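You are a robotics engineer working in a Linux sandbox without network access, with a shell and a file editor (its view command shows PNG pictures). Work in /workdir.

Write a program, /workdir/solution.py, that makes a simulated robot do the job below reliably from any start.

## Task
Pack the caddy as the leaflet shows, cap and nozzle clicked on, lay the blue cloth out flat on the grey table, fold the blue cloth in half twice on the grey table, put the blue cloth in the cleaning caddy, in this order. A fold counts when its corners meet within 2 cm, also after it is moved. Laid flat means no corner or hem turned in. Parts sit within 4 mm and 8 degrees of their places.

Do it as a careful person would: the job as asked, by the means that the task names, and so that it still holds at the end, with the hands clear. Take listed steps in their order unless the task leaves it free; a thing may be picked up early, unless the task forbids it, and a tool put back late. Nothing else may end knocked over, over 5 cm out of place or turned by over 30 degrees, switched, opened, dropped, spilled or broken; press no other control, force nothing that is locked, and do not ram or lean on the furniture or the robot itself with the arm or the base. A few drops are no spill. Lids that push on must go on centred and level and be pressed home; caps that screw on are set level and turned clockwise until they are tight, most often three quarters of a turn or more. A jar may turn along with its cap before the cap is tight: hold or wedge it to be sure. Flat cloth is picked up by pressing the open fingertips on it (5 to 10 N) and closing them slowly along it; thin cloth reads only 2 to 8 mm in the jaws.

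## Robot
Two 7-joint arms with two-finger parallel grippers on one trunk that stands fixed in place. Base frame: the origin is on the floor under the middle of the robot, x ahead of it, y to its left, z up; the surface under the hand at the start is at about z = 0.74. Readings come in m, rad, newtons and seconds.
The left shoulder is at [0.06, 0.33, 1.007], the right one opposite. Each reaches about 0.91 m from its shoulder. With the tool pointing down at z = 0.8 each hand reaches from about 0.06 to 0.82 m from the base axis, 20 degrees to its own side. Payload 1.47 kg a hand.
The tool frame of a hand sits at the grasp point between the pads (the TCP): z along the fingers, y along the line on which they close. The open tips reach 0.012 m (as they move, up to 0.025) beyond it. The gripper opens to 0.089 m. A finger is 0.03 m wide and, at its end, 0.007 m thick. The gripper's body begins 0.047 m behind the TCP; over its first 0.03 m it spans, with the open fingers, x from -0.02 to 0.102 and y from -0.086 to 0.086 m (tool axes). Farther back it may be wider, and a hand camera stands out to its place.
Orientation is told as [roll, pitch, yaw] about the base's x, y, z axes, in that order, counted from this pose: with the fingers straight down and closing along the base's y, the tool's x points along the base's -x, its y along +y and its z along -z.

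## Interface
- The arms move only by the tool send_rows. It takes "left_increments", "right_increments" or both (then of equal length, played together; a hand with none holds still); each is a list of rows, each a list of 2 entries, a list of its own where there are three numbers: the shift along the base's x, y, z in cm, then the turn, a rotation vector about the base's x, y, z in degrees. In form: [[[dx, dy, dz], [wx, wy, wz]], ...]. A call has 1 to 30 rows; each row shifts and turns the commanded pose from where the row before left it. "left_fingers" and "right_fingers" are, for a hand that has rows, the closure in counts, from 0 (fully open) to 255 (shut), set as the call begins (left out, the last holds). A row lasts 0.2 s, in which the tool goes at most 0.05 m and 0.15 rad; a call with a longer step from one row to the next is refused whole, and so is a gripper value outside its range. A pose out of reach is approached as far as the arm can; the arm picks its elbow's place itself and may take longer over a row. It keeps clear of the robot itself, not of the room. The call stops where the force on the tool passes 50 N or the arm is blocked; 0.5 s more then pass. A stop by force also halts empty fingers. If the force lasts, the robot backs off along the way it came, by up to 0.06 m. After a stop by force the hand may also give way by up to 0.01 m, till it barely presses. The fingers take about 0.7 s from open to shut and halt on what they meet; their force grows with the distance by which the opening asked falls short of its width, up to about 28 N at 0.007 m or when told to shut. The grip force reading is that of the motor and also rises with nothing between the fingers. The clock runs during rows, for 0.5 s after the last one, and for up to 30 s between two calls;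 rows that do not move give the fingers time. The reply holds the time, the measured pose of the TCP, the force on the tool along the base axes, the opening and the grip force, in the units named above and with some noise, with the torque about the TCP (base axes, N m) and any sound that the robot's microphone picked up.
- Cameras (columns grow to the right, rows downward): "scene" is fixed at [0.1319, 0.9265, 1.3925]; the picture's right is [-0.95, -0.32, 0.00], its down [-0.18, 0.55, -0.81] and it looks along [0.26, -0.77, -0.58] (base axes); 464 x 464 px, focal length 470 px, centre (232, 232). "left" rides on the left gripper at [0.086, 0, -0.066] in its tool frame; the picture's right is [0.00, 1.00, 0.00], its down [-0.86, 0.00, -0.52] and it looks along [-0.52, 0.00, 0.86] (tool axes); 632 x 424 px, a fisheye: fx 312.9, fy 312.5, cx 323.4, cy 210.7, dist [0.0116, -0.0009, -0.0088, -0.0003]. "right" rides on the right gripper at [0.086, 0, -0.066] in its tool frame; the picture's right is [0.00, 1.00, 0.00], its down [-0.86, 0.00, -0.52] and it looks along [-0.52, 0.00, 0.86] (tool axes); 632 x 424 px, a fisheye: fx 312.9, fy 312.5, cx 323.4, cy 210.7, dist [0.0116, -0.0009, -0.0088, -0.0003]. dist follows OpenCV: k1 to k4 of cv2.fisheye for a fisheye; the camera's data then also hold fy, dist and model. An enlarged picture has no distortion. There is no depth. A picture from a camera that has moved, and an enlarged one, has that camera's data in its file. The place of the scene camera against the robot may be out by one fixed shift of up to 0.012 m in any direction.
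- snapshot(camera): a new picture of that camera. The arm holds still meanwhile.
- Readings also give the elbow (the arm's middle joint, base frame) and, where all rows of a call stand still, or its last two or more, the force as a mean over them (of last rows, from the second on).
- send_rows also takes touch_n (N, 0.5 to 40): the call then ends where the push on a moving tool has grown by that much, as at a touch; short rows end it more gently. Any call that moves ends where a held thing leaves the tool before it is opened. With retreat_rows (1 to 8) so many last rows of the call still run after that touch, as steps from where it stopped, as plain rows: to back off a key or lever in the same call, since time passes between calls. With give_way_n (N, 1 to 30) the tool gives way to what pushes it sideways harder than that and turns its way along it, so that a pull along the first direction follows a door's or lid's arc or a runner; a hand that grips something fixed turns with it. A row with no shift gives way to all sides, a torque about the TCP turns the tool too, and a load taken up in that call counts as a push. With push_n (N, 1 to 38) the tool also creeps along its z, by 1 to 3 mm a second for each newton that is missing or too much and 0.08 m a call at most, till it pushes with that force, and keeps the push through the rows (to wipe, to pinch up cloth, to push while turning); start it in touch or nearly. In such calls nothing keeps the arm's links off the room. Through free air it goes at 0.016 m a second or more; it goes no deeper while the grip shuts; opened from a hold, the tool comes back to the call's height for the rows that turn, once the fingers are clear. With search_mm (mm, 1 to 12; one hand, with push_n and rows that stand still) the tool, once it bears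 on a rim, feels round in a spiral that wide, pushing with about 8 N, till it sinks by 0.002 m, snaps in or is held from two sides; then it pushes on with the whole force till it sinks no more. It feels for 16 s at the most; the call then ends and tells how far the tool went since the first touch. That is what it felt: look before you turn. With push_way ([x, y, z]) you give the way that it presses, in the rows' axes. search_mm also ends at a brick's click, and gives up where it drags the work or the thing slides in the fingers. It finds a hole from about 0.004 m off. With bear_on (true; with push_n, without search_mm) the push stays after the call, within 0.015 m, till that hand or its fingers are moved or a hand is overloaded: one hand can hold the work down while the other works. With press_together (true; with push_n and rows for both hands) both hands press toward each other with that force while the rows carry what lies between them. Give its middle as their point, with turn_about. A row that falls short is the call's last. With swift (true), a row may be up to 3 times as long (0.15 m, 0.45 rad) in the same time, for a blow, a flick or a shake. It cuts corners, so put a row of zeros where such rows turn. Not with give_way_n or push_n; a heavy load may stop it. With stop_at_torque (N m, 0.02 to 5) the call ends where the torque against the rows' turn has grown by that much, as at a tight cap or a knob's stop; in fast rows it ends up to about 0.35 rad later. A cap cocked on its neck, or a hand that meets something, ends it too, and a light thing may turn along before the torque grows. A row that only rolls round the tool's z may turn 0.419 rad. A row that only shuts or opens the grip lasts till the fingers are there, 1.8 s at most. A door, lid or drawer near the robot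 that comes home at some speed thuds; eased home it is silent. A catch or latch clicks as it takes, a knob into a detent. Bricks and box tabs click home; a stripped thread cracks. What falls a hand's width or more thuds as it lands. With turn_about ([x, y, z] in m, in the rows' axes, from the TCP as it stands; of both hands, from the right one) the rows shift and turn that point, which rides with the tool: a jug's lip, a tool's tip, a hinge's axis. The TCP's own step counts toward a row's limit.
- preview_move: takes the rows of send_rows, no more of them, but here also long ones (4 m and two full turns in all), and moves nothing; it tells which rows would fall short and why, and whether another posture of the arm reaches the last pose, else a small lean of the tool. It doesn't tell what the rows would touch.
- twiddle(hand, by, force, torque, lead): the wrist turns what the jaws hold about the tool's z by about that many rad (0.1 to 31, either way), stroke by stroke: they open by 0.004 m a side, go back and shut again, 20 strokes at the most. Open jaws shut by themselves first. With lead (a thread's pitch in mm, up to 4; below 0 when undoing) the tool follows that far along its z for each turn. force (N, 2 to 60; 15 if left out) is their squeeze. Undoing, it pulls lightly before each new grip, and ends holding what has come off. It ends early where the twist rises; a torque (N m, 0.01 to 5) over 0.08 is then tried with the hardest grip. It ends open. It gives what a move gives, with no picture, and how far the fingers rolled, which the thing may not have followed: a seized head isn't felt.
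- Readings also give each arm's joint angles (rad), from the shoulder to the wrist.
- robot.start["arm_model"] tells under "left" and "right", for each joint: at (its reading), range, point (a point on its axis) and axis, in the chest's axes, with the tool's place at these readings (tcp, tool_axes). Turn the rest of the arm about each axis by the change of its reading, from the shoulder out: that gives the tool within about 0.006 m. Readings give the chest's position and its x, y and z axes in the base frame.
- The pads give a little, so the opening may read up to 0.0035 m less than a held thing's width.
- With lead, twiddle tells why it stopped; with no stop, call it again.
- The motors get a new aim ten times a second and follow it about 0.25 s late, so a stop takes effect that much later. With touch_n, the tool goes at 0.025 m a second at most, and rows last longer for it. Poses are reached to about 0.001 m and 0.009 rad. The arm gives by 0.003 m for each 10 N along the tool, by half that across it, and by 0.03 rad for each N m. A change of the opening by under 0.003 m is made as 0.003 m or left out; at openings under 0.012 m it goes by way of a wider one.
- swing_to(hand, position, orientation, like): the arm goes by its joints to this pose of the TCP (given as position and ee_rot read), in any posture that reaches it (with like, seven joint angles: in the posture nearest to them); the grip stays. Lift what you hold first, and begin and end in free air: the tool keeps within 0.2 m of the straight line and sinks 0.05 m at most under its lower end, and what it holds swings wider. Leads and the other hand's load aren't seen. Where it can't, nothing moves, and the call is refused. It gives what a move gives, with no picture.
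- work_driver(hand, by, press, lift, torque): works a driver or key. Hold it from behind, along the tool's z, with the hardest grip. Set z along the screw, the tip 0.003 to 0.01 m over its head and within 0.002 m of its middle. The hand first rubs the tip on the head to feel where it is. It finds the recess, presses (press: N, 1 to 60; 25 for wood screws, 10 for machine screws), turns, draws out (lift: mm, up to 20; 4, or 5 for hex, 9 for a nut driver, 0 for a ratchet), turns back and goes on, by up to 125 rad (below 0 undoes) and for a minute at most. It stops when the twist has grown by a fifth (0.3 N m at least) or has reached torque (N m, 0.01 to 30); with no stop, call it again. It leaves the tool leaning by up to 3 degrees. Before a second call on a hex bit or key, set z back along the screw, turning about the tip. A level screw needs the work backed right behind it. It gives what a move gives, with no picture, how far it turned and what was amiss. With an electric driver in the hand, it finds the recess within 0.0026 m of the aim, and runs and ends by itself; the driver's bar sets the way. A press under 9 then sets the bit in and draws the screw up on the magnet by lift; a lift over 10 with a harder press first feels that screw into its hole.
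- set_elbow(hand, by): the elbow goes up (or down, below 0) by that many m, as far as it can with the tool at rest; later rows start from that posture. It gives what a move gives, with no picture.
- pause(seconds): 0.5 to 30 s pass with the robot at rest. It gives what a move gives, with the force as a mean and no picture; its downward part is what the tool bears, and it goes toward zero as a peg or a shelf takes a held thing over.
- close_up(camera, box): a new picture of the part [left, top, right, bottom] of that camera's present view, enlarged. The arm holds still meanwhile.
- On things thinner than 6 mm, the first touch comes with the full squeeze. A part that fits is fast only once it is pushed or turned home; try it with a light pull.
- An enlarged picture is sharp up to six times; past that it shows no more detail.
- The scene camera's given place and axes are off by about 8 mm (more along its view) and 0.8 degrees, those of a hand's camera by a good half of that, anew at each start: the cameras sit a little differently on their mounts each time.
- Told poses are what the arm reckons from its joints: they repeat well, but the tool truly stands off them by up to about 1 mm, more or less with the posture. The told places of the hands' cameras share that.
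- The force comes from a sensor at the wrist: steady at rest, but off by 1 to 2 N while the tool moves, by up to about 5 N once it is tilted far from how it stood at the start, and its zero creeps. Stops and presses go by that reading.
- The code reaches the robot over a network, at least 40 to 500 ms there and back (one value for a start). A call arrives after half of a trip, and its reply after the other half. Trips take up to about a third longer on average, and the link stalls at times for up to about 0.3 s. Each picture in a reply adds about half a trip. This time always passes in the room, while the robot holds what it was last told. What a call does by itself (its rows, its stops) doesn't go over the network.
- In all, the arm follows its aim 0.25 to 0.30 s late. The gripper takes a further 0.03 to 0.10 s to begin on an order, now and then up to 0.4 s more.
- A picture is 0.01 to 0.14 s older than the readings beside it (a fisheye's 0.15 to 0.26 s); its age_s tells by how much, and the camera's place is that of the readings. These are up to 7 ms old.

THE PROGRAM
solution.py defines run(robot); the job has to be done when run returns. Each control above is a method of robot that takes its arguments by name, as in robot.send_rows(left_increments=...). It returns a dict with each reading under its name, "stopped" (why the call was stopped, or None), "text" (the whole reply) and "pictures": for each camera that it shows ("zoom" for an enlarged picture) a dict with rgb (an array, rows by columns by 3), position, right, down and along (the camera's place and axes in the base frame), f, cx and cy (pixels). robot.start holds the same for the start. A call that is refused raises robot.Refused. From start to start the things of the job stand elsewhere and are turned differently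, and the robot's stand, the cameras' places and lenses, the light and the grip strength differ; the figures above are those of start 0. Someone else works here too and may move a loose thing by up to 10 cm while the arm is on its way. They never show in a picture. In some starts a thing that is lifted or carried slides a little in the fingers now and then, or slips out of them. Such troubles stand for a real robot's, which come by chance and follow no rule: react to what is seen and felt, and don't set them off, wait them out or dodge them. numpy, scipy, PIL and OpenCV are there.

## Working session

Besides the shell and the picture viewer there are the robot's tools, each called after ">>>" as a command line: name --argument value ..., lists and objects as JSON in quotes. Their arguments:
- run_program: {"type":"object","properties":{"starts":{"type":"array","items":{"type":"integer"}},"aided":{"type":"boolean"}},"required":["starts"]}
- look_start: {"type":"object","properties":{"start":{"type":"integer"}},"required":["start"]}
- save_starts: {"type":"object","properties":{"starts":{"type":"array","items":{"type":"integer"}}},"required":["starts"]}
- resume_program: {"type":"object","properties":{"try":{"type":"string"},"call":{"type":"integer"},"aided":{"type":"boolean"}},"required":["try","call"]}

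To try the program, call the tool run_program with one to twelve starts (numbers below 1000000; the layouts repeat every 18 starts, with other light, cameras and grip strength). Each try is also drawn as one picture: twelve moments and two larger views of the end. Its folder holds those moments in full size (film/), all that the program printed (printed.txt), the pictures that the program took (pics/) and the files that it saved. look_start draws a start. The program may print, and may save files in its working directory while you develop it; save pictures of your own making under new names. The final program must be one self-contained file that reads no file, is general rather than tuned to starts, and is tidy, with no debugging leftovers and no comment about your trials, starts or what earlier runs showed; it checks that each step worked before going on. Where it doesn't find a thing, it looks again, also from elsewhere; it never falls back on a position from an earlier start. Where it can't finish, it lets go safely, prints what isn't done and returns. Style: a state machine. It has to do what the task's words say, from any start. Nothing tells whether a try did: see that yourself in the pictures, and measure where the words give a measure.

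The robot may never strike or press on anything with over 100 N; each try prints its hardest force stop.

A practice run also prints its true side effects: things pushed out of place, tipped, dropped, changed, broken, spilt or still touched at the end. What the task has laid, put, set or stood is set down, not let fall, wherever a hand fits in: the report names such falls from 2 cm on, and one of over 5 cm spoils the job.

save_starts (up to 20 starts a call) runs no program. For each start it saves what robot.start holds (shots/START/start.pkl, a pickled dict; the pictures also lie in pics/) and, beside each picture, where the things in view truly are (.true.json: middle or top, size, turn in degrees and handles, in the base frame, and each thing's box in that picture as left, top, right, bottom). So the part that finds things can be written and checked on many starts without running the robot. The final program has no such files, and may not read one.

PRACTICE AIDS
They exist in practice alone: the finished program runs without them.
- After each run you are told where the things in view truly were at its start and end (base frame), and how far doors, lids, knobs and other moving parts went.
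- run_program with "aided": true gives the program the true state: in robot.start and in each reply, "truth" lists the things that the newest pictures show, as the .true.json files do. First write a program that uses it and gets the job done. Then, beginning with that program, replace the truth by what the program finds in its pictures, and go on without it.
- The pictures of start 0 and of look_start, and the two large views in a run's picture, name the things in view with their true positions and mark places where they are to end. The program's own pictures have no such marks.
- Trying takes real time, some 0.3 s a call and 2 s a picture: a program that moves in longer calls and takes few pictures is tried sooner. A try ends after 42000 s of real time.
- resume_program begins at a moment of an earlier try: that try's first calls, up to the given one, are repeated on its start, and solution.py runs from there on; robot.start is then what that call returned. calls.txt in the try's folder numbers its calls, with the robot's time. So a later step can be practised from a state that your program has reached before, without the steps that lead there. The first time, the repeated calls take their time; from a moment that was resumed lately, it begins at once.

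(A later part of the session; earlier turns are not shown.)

```bash
cd /workdir && cmp solution.py v/sol_074.py && echo same && wc -l solution.py src/* && diff -rq src src_074; ls runs | tail -3
```

```text
same
  2961 solution.py
   284 src/a_base.py
   255 src/b_sight.py
   467 src/c_parts.py
    14 src/camx.py
   144 src/d_room.py
    40 src/dev.py
    51 src/dev2.py
   185 src/e_plan.py
   446 src/f_cloth.py
   610 src/g_pack.py
   559 src/h_fold.py
    11 src/i_run.py
    57 src/xlib.py
  6084 total
074_start375
074_start376
074_start377
```

```bash
cd /workdir && cat src/d_room.py src/e_plan.py
```

```text
# ---------------------------------------------------------------- what stands in the way

CELL = 0.0025
GRID = np.dstack([*np.meshgrid(np.arange(440) * CELL - 0.1, np.arange(760) * CELL - 1.0), np.full((760, 440), TABLE)])


def to_cells(points):
    return (np.asarray(points)[..., :2] - GRID[0, 0, :2]) / CELL


def look_up(image, points):
    cells = np.clip(np.rint(to_cells(points)), 0, np.array(image.shape[::-1]) - 1).astype(int)
    return image[cells[..., 1], cells[..., 0]]


def paint(image, points, value):
    cv2.fillConvexPoly(image, cv2.convexHull(np.int32(16 * to_cells(points).reshape(-1, 2))), float(value), shift=4)
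    return image


def widened(image, margin):
    width = 2 * round(margin / CELL) + 1
    shape = cv2.MORPH_ELLIPSE if width < 20 else cv2.MORPH_RECT
    return cv2.dilate(image, cv2.getStructuringElement(shape, (width, width)) if width > 3 else np.ones((3, 3)))


class Room:
    """What stands on the table, as far as it has been seen, and how high it reaches."""

    def __init__(self, shoulders):
        self.slabs, self.parts, self.packed = {}, {}, set()
        self.cloth, self.cloth_top = np.zeros(GRID.shape[:2], bool), TABLE + 0.075
        x, y = GRID[..., 0], GRID[..., 1]
        basket, desk = 0.1 * ((x > 0.69) & (y < -0.2)), 0.2 * ((x > 0.6) & (y < -0.7))
        robot = 0.33 * ((x < 0.03) & (np.abs(y) < 0.4))
        self.fixed = np.float32(TABLE + np.max([basket, desk, robot], axis=0))
        for shoulder in shoulders:
            paint(self.fixed, shoulder + 0.07 * SPOKES, 0.92)

    def lay(self, laid):
        """Notes a slab's new place; the packed parts go along with the caddy."""
        old = self.slabs.get(laid.slab)
        for part in self.packed if laid.slab is CADDY else ():
            placed = self.parts[part]
            shift = laid.place(old.own(placed.centre)) - placed.centre
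            self.parts[part] = placed.moved(shift * [1, 1, 0], turn((laid.yaw - old.yaw) * UP))
        self.slabs[laid.slab] = laid

    def doubt(self, placed):
        """How much it counts against a sighting that it is far from where the part was last seen, or from the board."""
        known = self.parts.get(placed.part, self.slabs.get(BOARD))
        return 0.0 if known is None else 0.6 * min(np.linalg.norm((placed.centre - known.centre)[:2]), 0.4) ** 1.5

    def floors(self):
        """The height of the table and of the wooden things on it."""
        image = np.full(GRID.shape[:2], TABLE, np.float32)
        for slab, laid in self.slabs.items():
            paint(image, laid.place(slab.outline), slab.top)
            for hollow in slab.pockets + [[x, y, 0] + radius * SPOKES for x, y, radius in slab.holes]:
                paint(image, laid.place(hollow), HOLE_FLOOR)
        return image

    def supports(self, point, radius):
        """The heights that a part near that point may rest at."""
        around = point + radius * np.linspace(0, 1, 7)[:, None, None] * SPOKES
        heights = {round(float(height), 3) for height in np.unique(look_up(self.floors(), around))}
        return sorted(heights | (set(np.arange(TABLE + 0.01, self.cloth_top, 0.02)) if self.on_cloth(point) else set()))

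    def on_cloth(self, point):
        return look_up(self.cloth, point + 0.03 * SPOKES).mean() > 0.45

    def bears(self, placed, within):
        """Whether there is something at the right height under the part's weight."""
        foot = placed.centre[2] - placed.part.rise(placed.axis)
        weight = placed.at(placed.part.length * (0.35 if placed.part is NOZZLE else 0.5))
        if placed.part is BRUSH and placed.axis[2] > 0.9 and abs(foot - HOLE_FLOOR) > 0.003:
            return False
        if placed.part is NOZZLE and abs(placed.tilt - PROPPED) < 0.05:
            return all(height in self.supports(placed.at(end), within)
                       for end, height in ((0, TABLE), (NOZZLE.length, BOARD_TOP)))
        return self.on_cloth(weight) or bool((np.abs(np.array(self.supports(weight, within)) - foot) < 0.003).any())

    def heights(self, but=(), leaflet_from=0.74, cloth_top=None):
        leaflet = TABLE + np.clip(1.4 * (GRID[..., 0] - leaflet_from), 0, 0.3) * (GRID[..., 1] < 0.27)
        inward = CELL * cv2.distanceTransform(np.uint8(self.cloth), cv2.DIST_L2, 5)
        cloth = np.minimum(TABLE + 0.004 * self.cloth + 1.5 * inward, cloth_top or self.cloth_top)
        image = np.float32(np.max([self.floors(), self.fixed, leaflet, cloth], axis=0))
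        for slab, laid in self.slabs.items():
            if slab.pegs:
                paint(image, min(laid.place(slab.pegs), key=lambda peg: peg[0]) + 0.004 * SPOKES, slab.top + 0.009)
        for rings in (placed.rings() for part, placed in self.parts.items() if part not in but):
            for pair in zip(rings, rings[1:]):
                image = np.maximum(image, paint(np.zeros_like(image), np.array(pair), np.max(pair, axis=(0, 1))[2]))
        return image

    def hides(self, view, but=None):
        """Where the packed parts stand in a picture."""
        covers = [self.parts[part].cover(view) for part in self.packed if part is not but]
        width = 2 * round(0.002 / view.grain(view.on_level(view.size / 2, TABLE))) + 1
        return cv2.dilate(np.uint8(np.any(covers + [0 * view.fingers], axis=0)), np.ones((width, width))) > 0

    def see_cloth(self, view):
        level = GRID + 0.015 * UP
        shown = view.sample(view.fingers, level) < 0.5
        blue = np.uint8(view.sample(view.coloured("blue") & view.on_table, level) > 0.5)
        self.cloth[shown] = cv2.morphologyEx(blue, cv2.MORPH_OPEN, np.ones((3, 3)))[shown] > 0


def box_points(xs, ys, zs, spacing):
    return np.array(list(product(*(np.linspace(a, b, int(abs(b - a) / spacing) + 2) for a, b in (xs, ys, zs)))))


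def hand_shape(narrow, wide):
    """Points on the fingers and on the rest of the hand, in the tool frame, over a range of openings."""
    tip, inner, outer = tip_length(narrow), narrow / 2, wide / 2
    fingers = box_points((-0.015, 0.015), (inner, outer + 0.0075), (tip - 0.04, tip), 0.009)
    rest = np.r_[box_points((-0.02, 0.02), (outer, outer + 0.042), (-0.075, tip - 0.046), 0.02),
                 box_points((-0.02, 0.102), (0.0, 0.025), (-0.09, -0.047), 0.024),
                 box_points((-0.038, 0.038), (0.0, 0.05), (-0.15, -0.08), 0.026),
                 box_points((-0.042, 0.042), (0.0, 0.04), (-0.29, -0.17), 0.03)]
    return tuple(np.r_[points, points * [1, -1, 1]] for points in (fingers, rest))


class Obstacles:
    """Heights round the table, widened by several margins, and how far a hand keeps above them."""

    def __init__(self, heights):
        self.maps = {margin: widened(heights, margin) for margin in (0.0025, 0.008, 0.02, 0.045)}

    def above(self, points, margin):
        return (points[..., 2] - look_up(self.maps[margin], points)).min(-1)

    def clearance(self, p, R, points, margin):
        """For each pose, the least height over the obstacles of points that ride with the tool."""
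        return self.above(p[:, None] + points @ R.transpose(0, 2, 1), margin)

    def arm_clearance(self, arm, q):
        """The least height over the obstacles of the forearm and of the wrist with its motors."""
        _, _, joints, axes = arm.forward(np.nan_to_num(q))
        wrist, across = joints[:, 5], 0.08 * axes[:, 5]
        ends = (joints[:, 3], wrist), (joints[:, 6] - 0.06 * axes[:, 6], wrist), (wrist - across, wrist + across)
        return self.above(np.concatenate([np.linspace(*pair, 4, axis=1) for pair in ends], axis=1), 0.045) - 0.055


# ---------------------------------------------------------------- how to carry a part

STAND_OFF = 0.065
ENTRY = {SPRAY: 0.024, BRUSH: 0.024, BLOWER: 0.024, CAP: 0.024, NOZZLE: 0.01}
BASES = {CAP: (SPRAY, 0.083), NOZZLE: (BLOWER, 0.085)}


class Grip:
    """A way to hold a part: the angle of its top from the back of the hand towards the camera (degrees), the height
    on the part that lies between the pads, how far behind the tips and towards the camera that is (mm), and a cost."""

    def __init__(self, slant, height, depth, shift=0.0, cost=0.0):
        self.slant, self.cost = np.radians(slant), cost
        self.height, self.depth, self.shift = height / 1000, depth / 1000, shift / 1000

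    def width(self, part):
        """The part's greatest width between the pads."""
        beyond = np.linspace(0, part.length, 50) - self.height
        behind = self.depth + beyond * np.cos(self.slant)
        between = (np.abs(self.shift + beyond * np.sin(self.slant)) < 0.015) & (behind > 0) & (behind < 0.038)
        return 2 * max(part.radius_at(self.height + by) for by in beyond[between])

    def poses(self, placed):
        """Tool poses all round the part that hold it so, with the jaws closing nearly level."""
        axis = placed.axis
        first = unit(np.cross(axis, UP if abs(axis[2]) < 0.95 else heading(0)))
        turns = np.arange(24)[:, None] * np.pi / 12
        y = np.cos(turns) * first + np.sin(turns) * np.cross(axis, first)
        x = np.sin(self.slant) * axis + np.cos(self.slant) * np.cross(axis, y)
        R = np.dstack([x, y, np.cross(x, y)])
        R = R[(np.abs(y[:, 2]) < 0.3) & (R[:, 2, 2] < 0.2) & (x[:, 2] > -0.8)]
        return placed.at(self.height) - R @ [self.shift, 0, tip_length(self.width(placed.part)) - self.depth], R


GRIPS = {
    SPRAY: [Grip(0, 66, 11), Grip(40, 60, 15), Grip(70, 52, 11), Grip(90, 50, 15), Grip(-90, 50, 15)],
    BLOWER: [Grip(0, 50, 12), Grip(40, 50, 15), Grip(65, 50, 16), Grip(82.6, 50, 18), Grip(-82.6, 50, 18)],
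    BRUSH: [Grip(38, 54, 12), Grip(50, 58, 14), Grip(65, 58, 14), Grip(72, 60, 4.5, cost=0.5), Grip(88, 60, 8.5),
            Grip(-88, 60, 8.5)],
    CAP: [Grip(0, 19, 11), Grip(35, 20, 7, cost=0.2), Grip(75, 19, 8.5), Grip(90, 17, 12), Grip(-90, 15, 12),
          Grip(160, 12, 9, -5), Grip(-110, 14, 7, -3), Grip(180, 13, 13), Grip(90, 28, 12, cost=0.4),
          Grip(90, 2, 12, cost=0.4), Grip(-90, 28, 12, cost=0.4), Grip(-90, 2, 12, cost=0.4)],
    NOZZLE: [Grip(-45, 13, 4.6, -10.4), Grip(100, 12, 6.5), Grip(-100, 12, 6.5), Grip(0, 12, 8),
             Grip(100, 0, 8.5, cost=0.3), Grip(-100, 0, 8.5, cost=0.3), Grip(-60, 11, 5.9, -11.6, 0.2),
             Grip(100, 32, 3.2, cost=0.6), Grip(-100, 32, 3.2, cost=0.6), Grip(150, 9, 4.6, -10.4, 0.6)]}


@dataclass
class Hold:
    """A hand at a part: its pose, its joints, how wide it can open there, and what speaks against it."""
    p: np.ndarray
    R: np.ndarray
    q: np.ndarray
    opening: float
    cost: float


@dataclass
class Transfer:
    """One trip of a part: to its seat, or to a free spot where the other hand or another grip takes over."""
    hand: str
    grip: Grip
    pick: Hold
    place: Hold
    target: Placed
    final: bool
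    cost: float


def seat_of(part, room):
    """Where the part belongs."""
    if part in BASES:
        base, height = room.parts[BASES[part][0]], BASES[part][1]
        return Placed(part, base.at(height + part.length / 2), base.axis)
    hole = room.slabs[CADDY].place([*HOLES[part][:2], 0])
    return Placed(part, at_height(hole, HOLE_FLOOR + part.length / 2), UP)


def stand_off(p, R, rise=0.0):
    return p - STAND_OFF * R[..., 2] + rise * UP


class Planner:
    """Finds the cheapest chain of one or two trips that brings a part to its seat."""

    def __init__(self, body, room, part, failed=()):
        self.body, self.part, self.failed = body, part, failed
        lying = room.parts[part]
        bed = max(lying.centre[2] - part.rise(lying.axis), TABLE + 0.003) if room.on_cloth(lying.centre) else None
        self.heights = room.heights((part,), max(0.74, lying.centre[0] + 0.07), bed)
        self.obstacles = Obstacles(self.heights)
        self.at_seat = Obstacles(room.heights(but=(part, BASES[part][0]))) if part in BASES else self.obstacles
        self.seat = seat_of(part, room)
        self.seats = {(hand, grip): self.holds(hand, grip, [self.seat], self.at_seat, ENTRY[part])[0]
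                      for hand, grip in product(HANDS, GRIPS[part])}

    def holds(self, hand, grip, places, obstacles, rise=0.0):
        """For each place of the part, the ways in which that hand can hold it there."""
        poses = [grip.poses(placed) for placed in places]
        owner = np.repeat(np.arange(len(places)), [len(p) for p, _ in poses])
        p, R = (np.concatenate(column) for column in zip(*poses))
        arm, width, found = self.body.arms[hand], grip.width(self.part), [[] for _ in places]
        (fingers, rest), (wide, wide_rest) = (hand_shape(width, width + extra) for extra in (0.009, 0.02))
        wrists, opposite = p - 0.25 * R[..., 2], self.body.arms[other(hand)].shoulder
        keep = ((np.linalg.norm(wrists - arm.shoulder, axis=1) < 0.73) & (np.hypot(*(wrists - opposite).T[:2]) > 0.25)
                & ((wrists[:, 0] > 0.17) | (np.abs(wrists[:, 1]) > 0.5)))
        p, R, owner = p[keep], R[keep], owner[keep]
        short = np.maximum(-obstacles.clearance(p, R, fingers, 0.0025), 0) / np.maximum(-R[:, 2, 2], 0.01)
        p = p - (short + 0.001 * (short > 0))[:, None] * R[..., 2]
        keep = (short < 0.55 * grip.depth - 0.001) & (obstacles.clearance(p, R, rest, 0.008) > 0.004)
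        p, R, owner, short = p[keep], R[keep], owner[keep], short[keep]
        q, back = arm.postures(p, R), stand_off(p, R, rise)
        slack = np.minimum(arm.slack(q), arm.slack(arm.postures(back, R)))
        height = np.minimum(obstacles.arm_clearance(arm, q), obstacles.clearance(p, R, wide_rest, 0.02) + 0.01)
        roomy = (obstacles.clearance(p, R, wide, 0.008) > -0.0005) & (obstacles.clearance(p, R, wide_rest, 0.008) > 0)
        cost = (3 * np.clip(0.3 - slack, 0, 1) + 15 * np.clip(0.04 - height, 0, 0.04) + 0.5 * ~roomy
                + 0.2 * np.arccos(np.clip(-R[:, 2, 2], -1, 1)) + 1.5 * np.abs(R[:, 2, 1])
                + 2.5 * np.clip(0.45 - q[:, 5], 0, 0.4) + 2 * short / grip.depth)
        for other_hand, place, turned in self.failed:
            alike = (np.linalg.norm(p - place, axis=1) < 0.03) & ((R * turned).sum((1, 2)) > 2.8)
            cost += 2.5 * alike * (other_hand == hand)
        for i in np.flatnonzero((slack > 0.03) & (obstacles.arm_clearance(arm, q) > 0)):
            found[owner[i]].append(Hold(p[i], R[i], q[i], width + (0.02 if roomy[i] else 0.009), cost[i]))
        return found

    def trip(self, hand, grip, picks, places, target, extra=0.0):
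        now = self.body.joints(hand)
        trips = [Transfer(hand, grip, pick, place, target, target is self.seat, extra + grip.cost + pick.cost
                          + place.cost + 0.04 * (np.abs(pick.q - now).sum() + np.abs(pick.q - place.q).sum()))
                 for pick, place in product(picks, places)]
        return min(trips, key=lambda trip: trip.cost, default=None)

    def free_spots(self):
        """A few well spread places on the bare table between the arms, with a cost for being hemmed in."""
        x, y = GRID[..., 0], GRID[..., 1]
        room = CELL * cv2.distanceTransform(np.uint8((self.heights < TABLE + 0.002) & (x > NEAR_EDGE)), cv2.DIST_L2, 5)
        merit = np.minimum(room, 0.1) - 0.15 * np.abs(y) - 0.2 * np.clip(x - 0.5, 0, 1)
        merit[(room < self.part.length / 2 + 0.015) | (x < NEAR_EDGE + 0.065) | (np.abs(y) > 0.3)] = -1
        spots = []
        while merit.max() > -1 and len(spots) < 10:
            cell = np.unravel_index(merit.argmax(), merit.shape)
            spots.append((GRID[cell], 6 * max(0.0, 0.09 - room[cell])))
            merit[np.linalg.norm(GRID - GRID[cell], axis=-1) < 0.06] = -1
        return spots

    def stopovers(self):
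        """Ways to leave the part on the table, each with the cost of getting it from there to its seat."""
        tilts = [tilt for tilt in self.part.tilts if tilt < 3 and (tilt > 1 or self.part.radius > 0.013)]
        axes = [np.cos(tilt) * UP + np.sin(tilt) * heading(azimuth)
                for tilt in tilts for azimuth in (np.arange(12) * np.pi / 6 if tilt else (0.0,))]
        pairs = list(product(self.free_spots(), axes))
        places = [Placed(self.part, spot + self.part.rise(axis) * UP, axis) for (spot, _), axis in pairs]
        costs = np.full(len(places), np.inf)
        for (hand, grip), seats in self.seats.items():
            for i, picks in enumerate(self.holds(hand, grip, places, self.obstacles) if seats and places else ()):
                best = [min(holds, key=lambda hold: hold.cost) for holds in (picks, seats) if holds]
                if picks:
                    onward = grip.cost + best[0].cost + best[1].cost + 0.04 * np.abs(best[0].q - best[1].q).sum()
                    costs[i] = min(costs[i], 0.6 + onward + pairs[i][0][1])
        return [(placed, cost) for placed, cost in zip(places, costs) if cost < np.inf]

    def plan(self, placed, patience):
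        """The next trip for the part; the less patience is left, the more a stopover counts against it."""
        picks = {key: self.holds(*key, [placed], self.obstacles)[0] for key in self.seats}
        trips = [self.trip(*key, picks[key], self.seats[key], self.seat) for key in self.seats]
        if min((trip.cost for trip in trips if trip), default=np.inf) > 1.0:
            stopovers = self.stopovers()
            for key in (key for key in self.seats if picks[key] and stopovers):
                holds = self.holds(*key, [target for target, _ in stopovers], self.obstacles)
                trips += [self.trip(*key, picks[key], places, target, cost + 2.0 * (1 - patience))
                          for places, (target, cost) in zip(holds, stopovers)]
        return min((trip for trip in trips if trip), key=lambda trip: trip.cost, default=None)

    def onward(self, trip, to_seat):
        """A new end for a trip whose part is in the hand already."""
        ends = [(self.seat, 0.0 if to_seat else 9.0, self.seats[trip.hand, trip.grip])]
        stopovers = self.stopovers()
        if stopovers:
            holds = self.holds(trip.hand, trip.grip, [target for target, _ in stopovers], self.obstacles)
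            ends += [(*stopover, places) for stopover, places in zip(stopovers, holds)]
        here = replace(trip.pick, q=self.body.joints(trip.hand))
        trips = [self.trip(trip.hand, trip.grip, [here], places, target, cost) for target, cost, places in ends]
        return min((trip for trip in trips if trip), key=lambda trip: trip.cost, default=None)
```

```bash
cd /workdir && ls runs/074_start370 && for d in runs/074_start*; do echo "== $d: calls $(wc -l < $d/calls.txt)"; head -c 700 $d/printed.txt; echo; done; echo; head -5 runs/074_start370/calls.txt | cut -c1-300; grep -il -E "thud|slip|left the|leaves|fell" runs/074_start*/*.txt
```

```text
calls.txt
film
film.png
pics
printed.txt
solution.py
== runs/074_start366: calls 174
Stopped: could not get at the nozzle. Not done: pack the caddy; lay the cloth out flat; fold the cloth once; fold the cloth twice; put the cloth in the caddy.

== runs/074_start367: calls 218

== runs/074_start368: calls 236

== runs/074_start369: calls 213

== runs/074_start370: calls 242

== runs/074_start371: calls 282

== runs/074_start372: calls 246

== runs/074_start373: calls 244

== runs/074_start374: calls 256

== runs/074_start375: calls 228

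== runs/074_start376: calls 262

== runs/074_start377: calls 260


1 5.8 s send_rows
2 5.9 s snapshot
3 6.2 s close_up
4 6.3 s close_up
5 9.4 s send_rows
```

```bash
cd /workdir && grep -i -n -E "thud|slip|left the|leaves|fell|blocked|force" runs/074_start*/calls.txt | cut -c1-220 | head -40; awk 'length>120' solution.py | wc -l; grep -n -E "open\(|truth|pickle|imwrite|\.save\(" solution.py | head
```

```text
0
```

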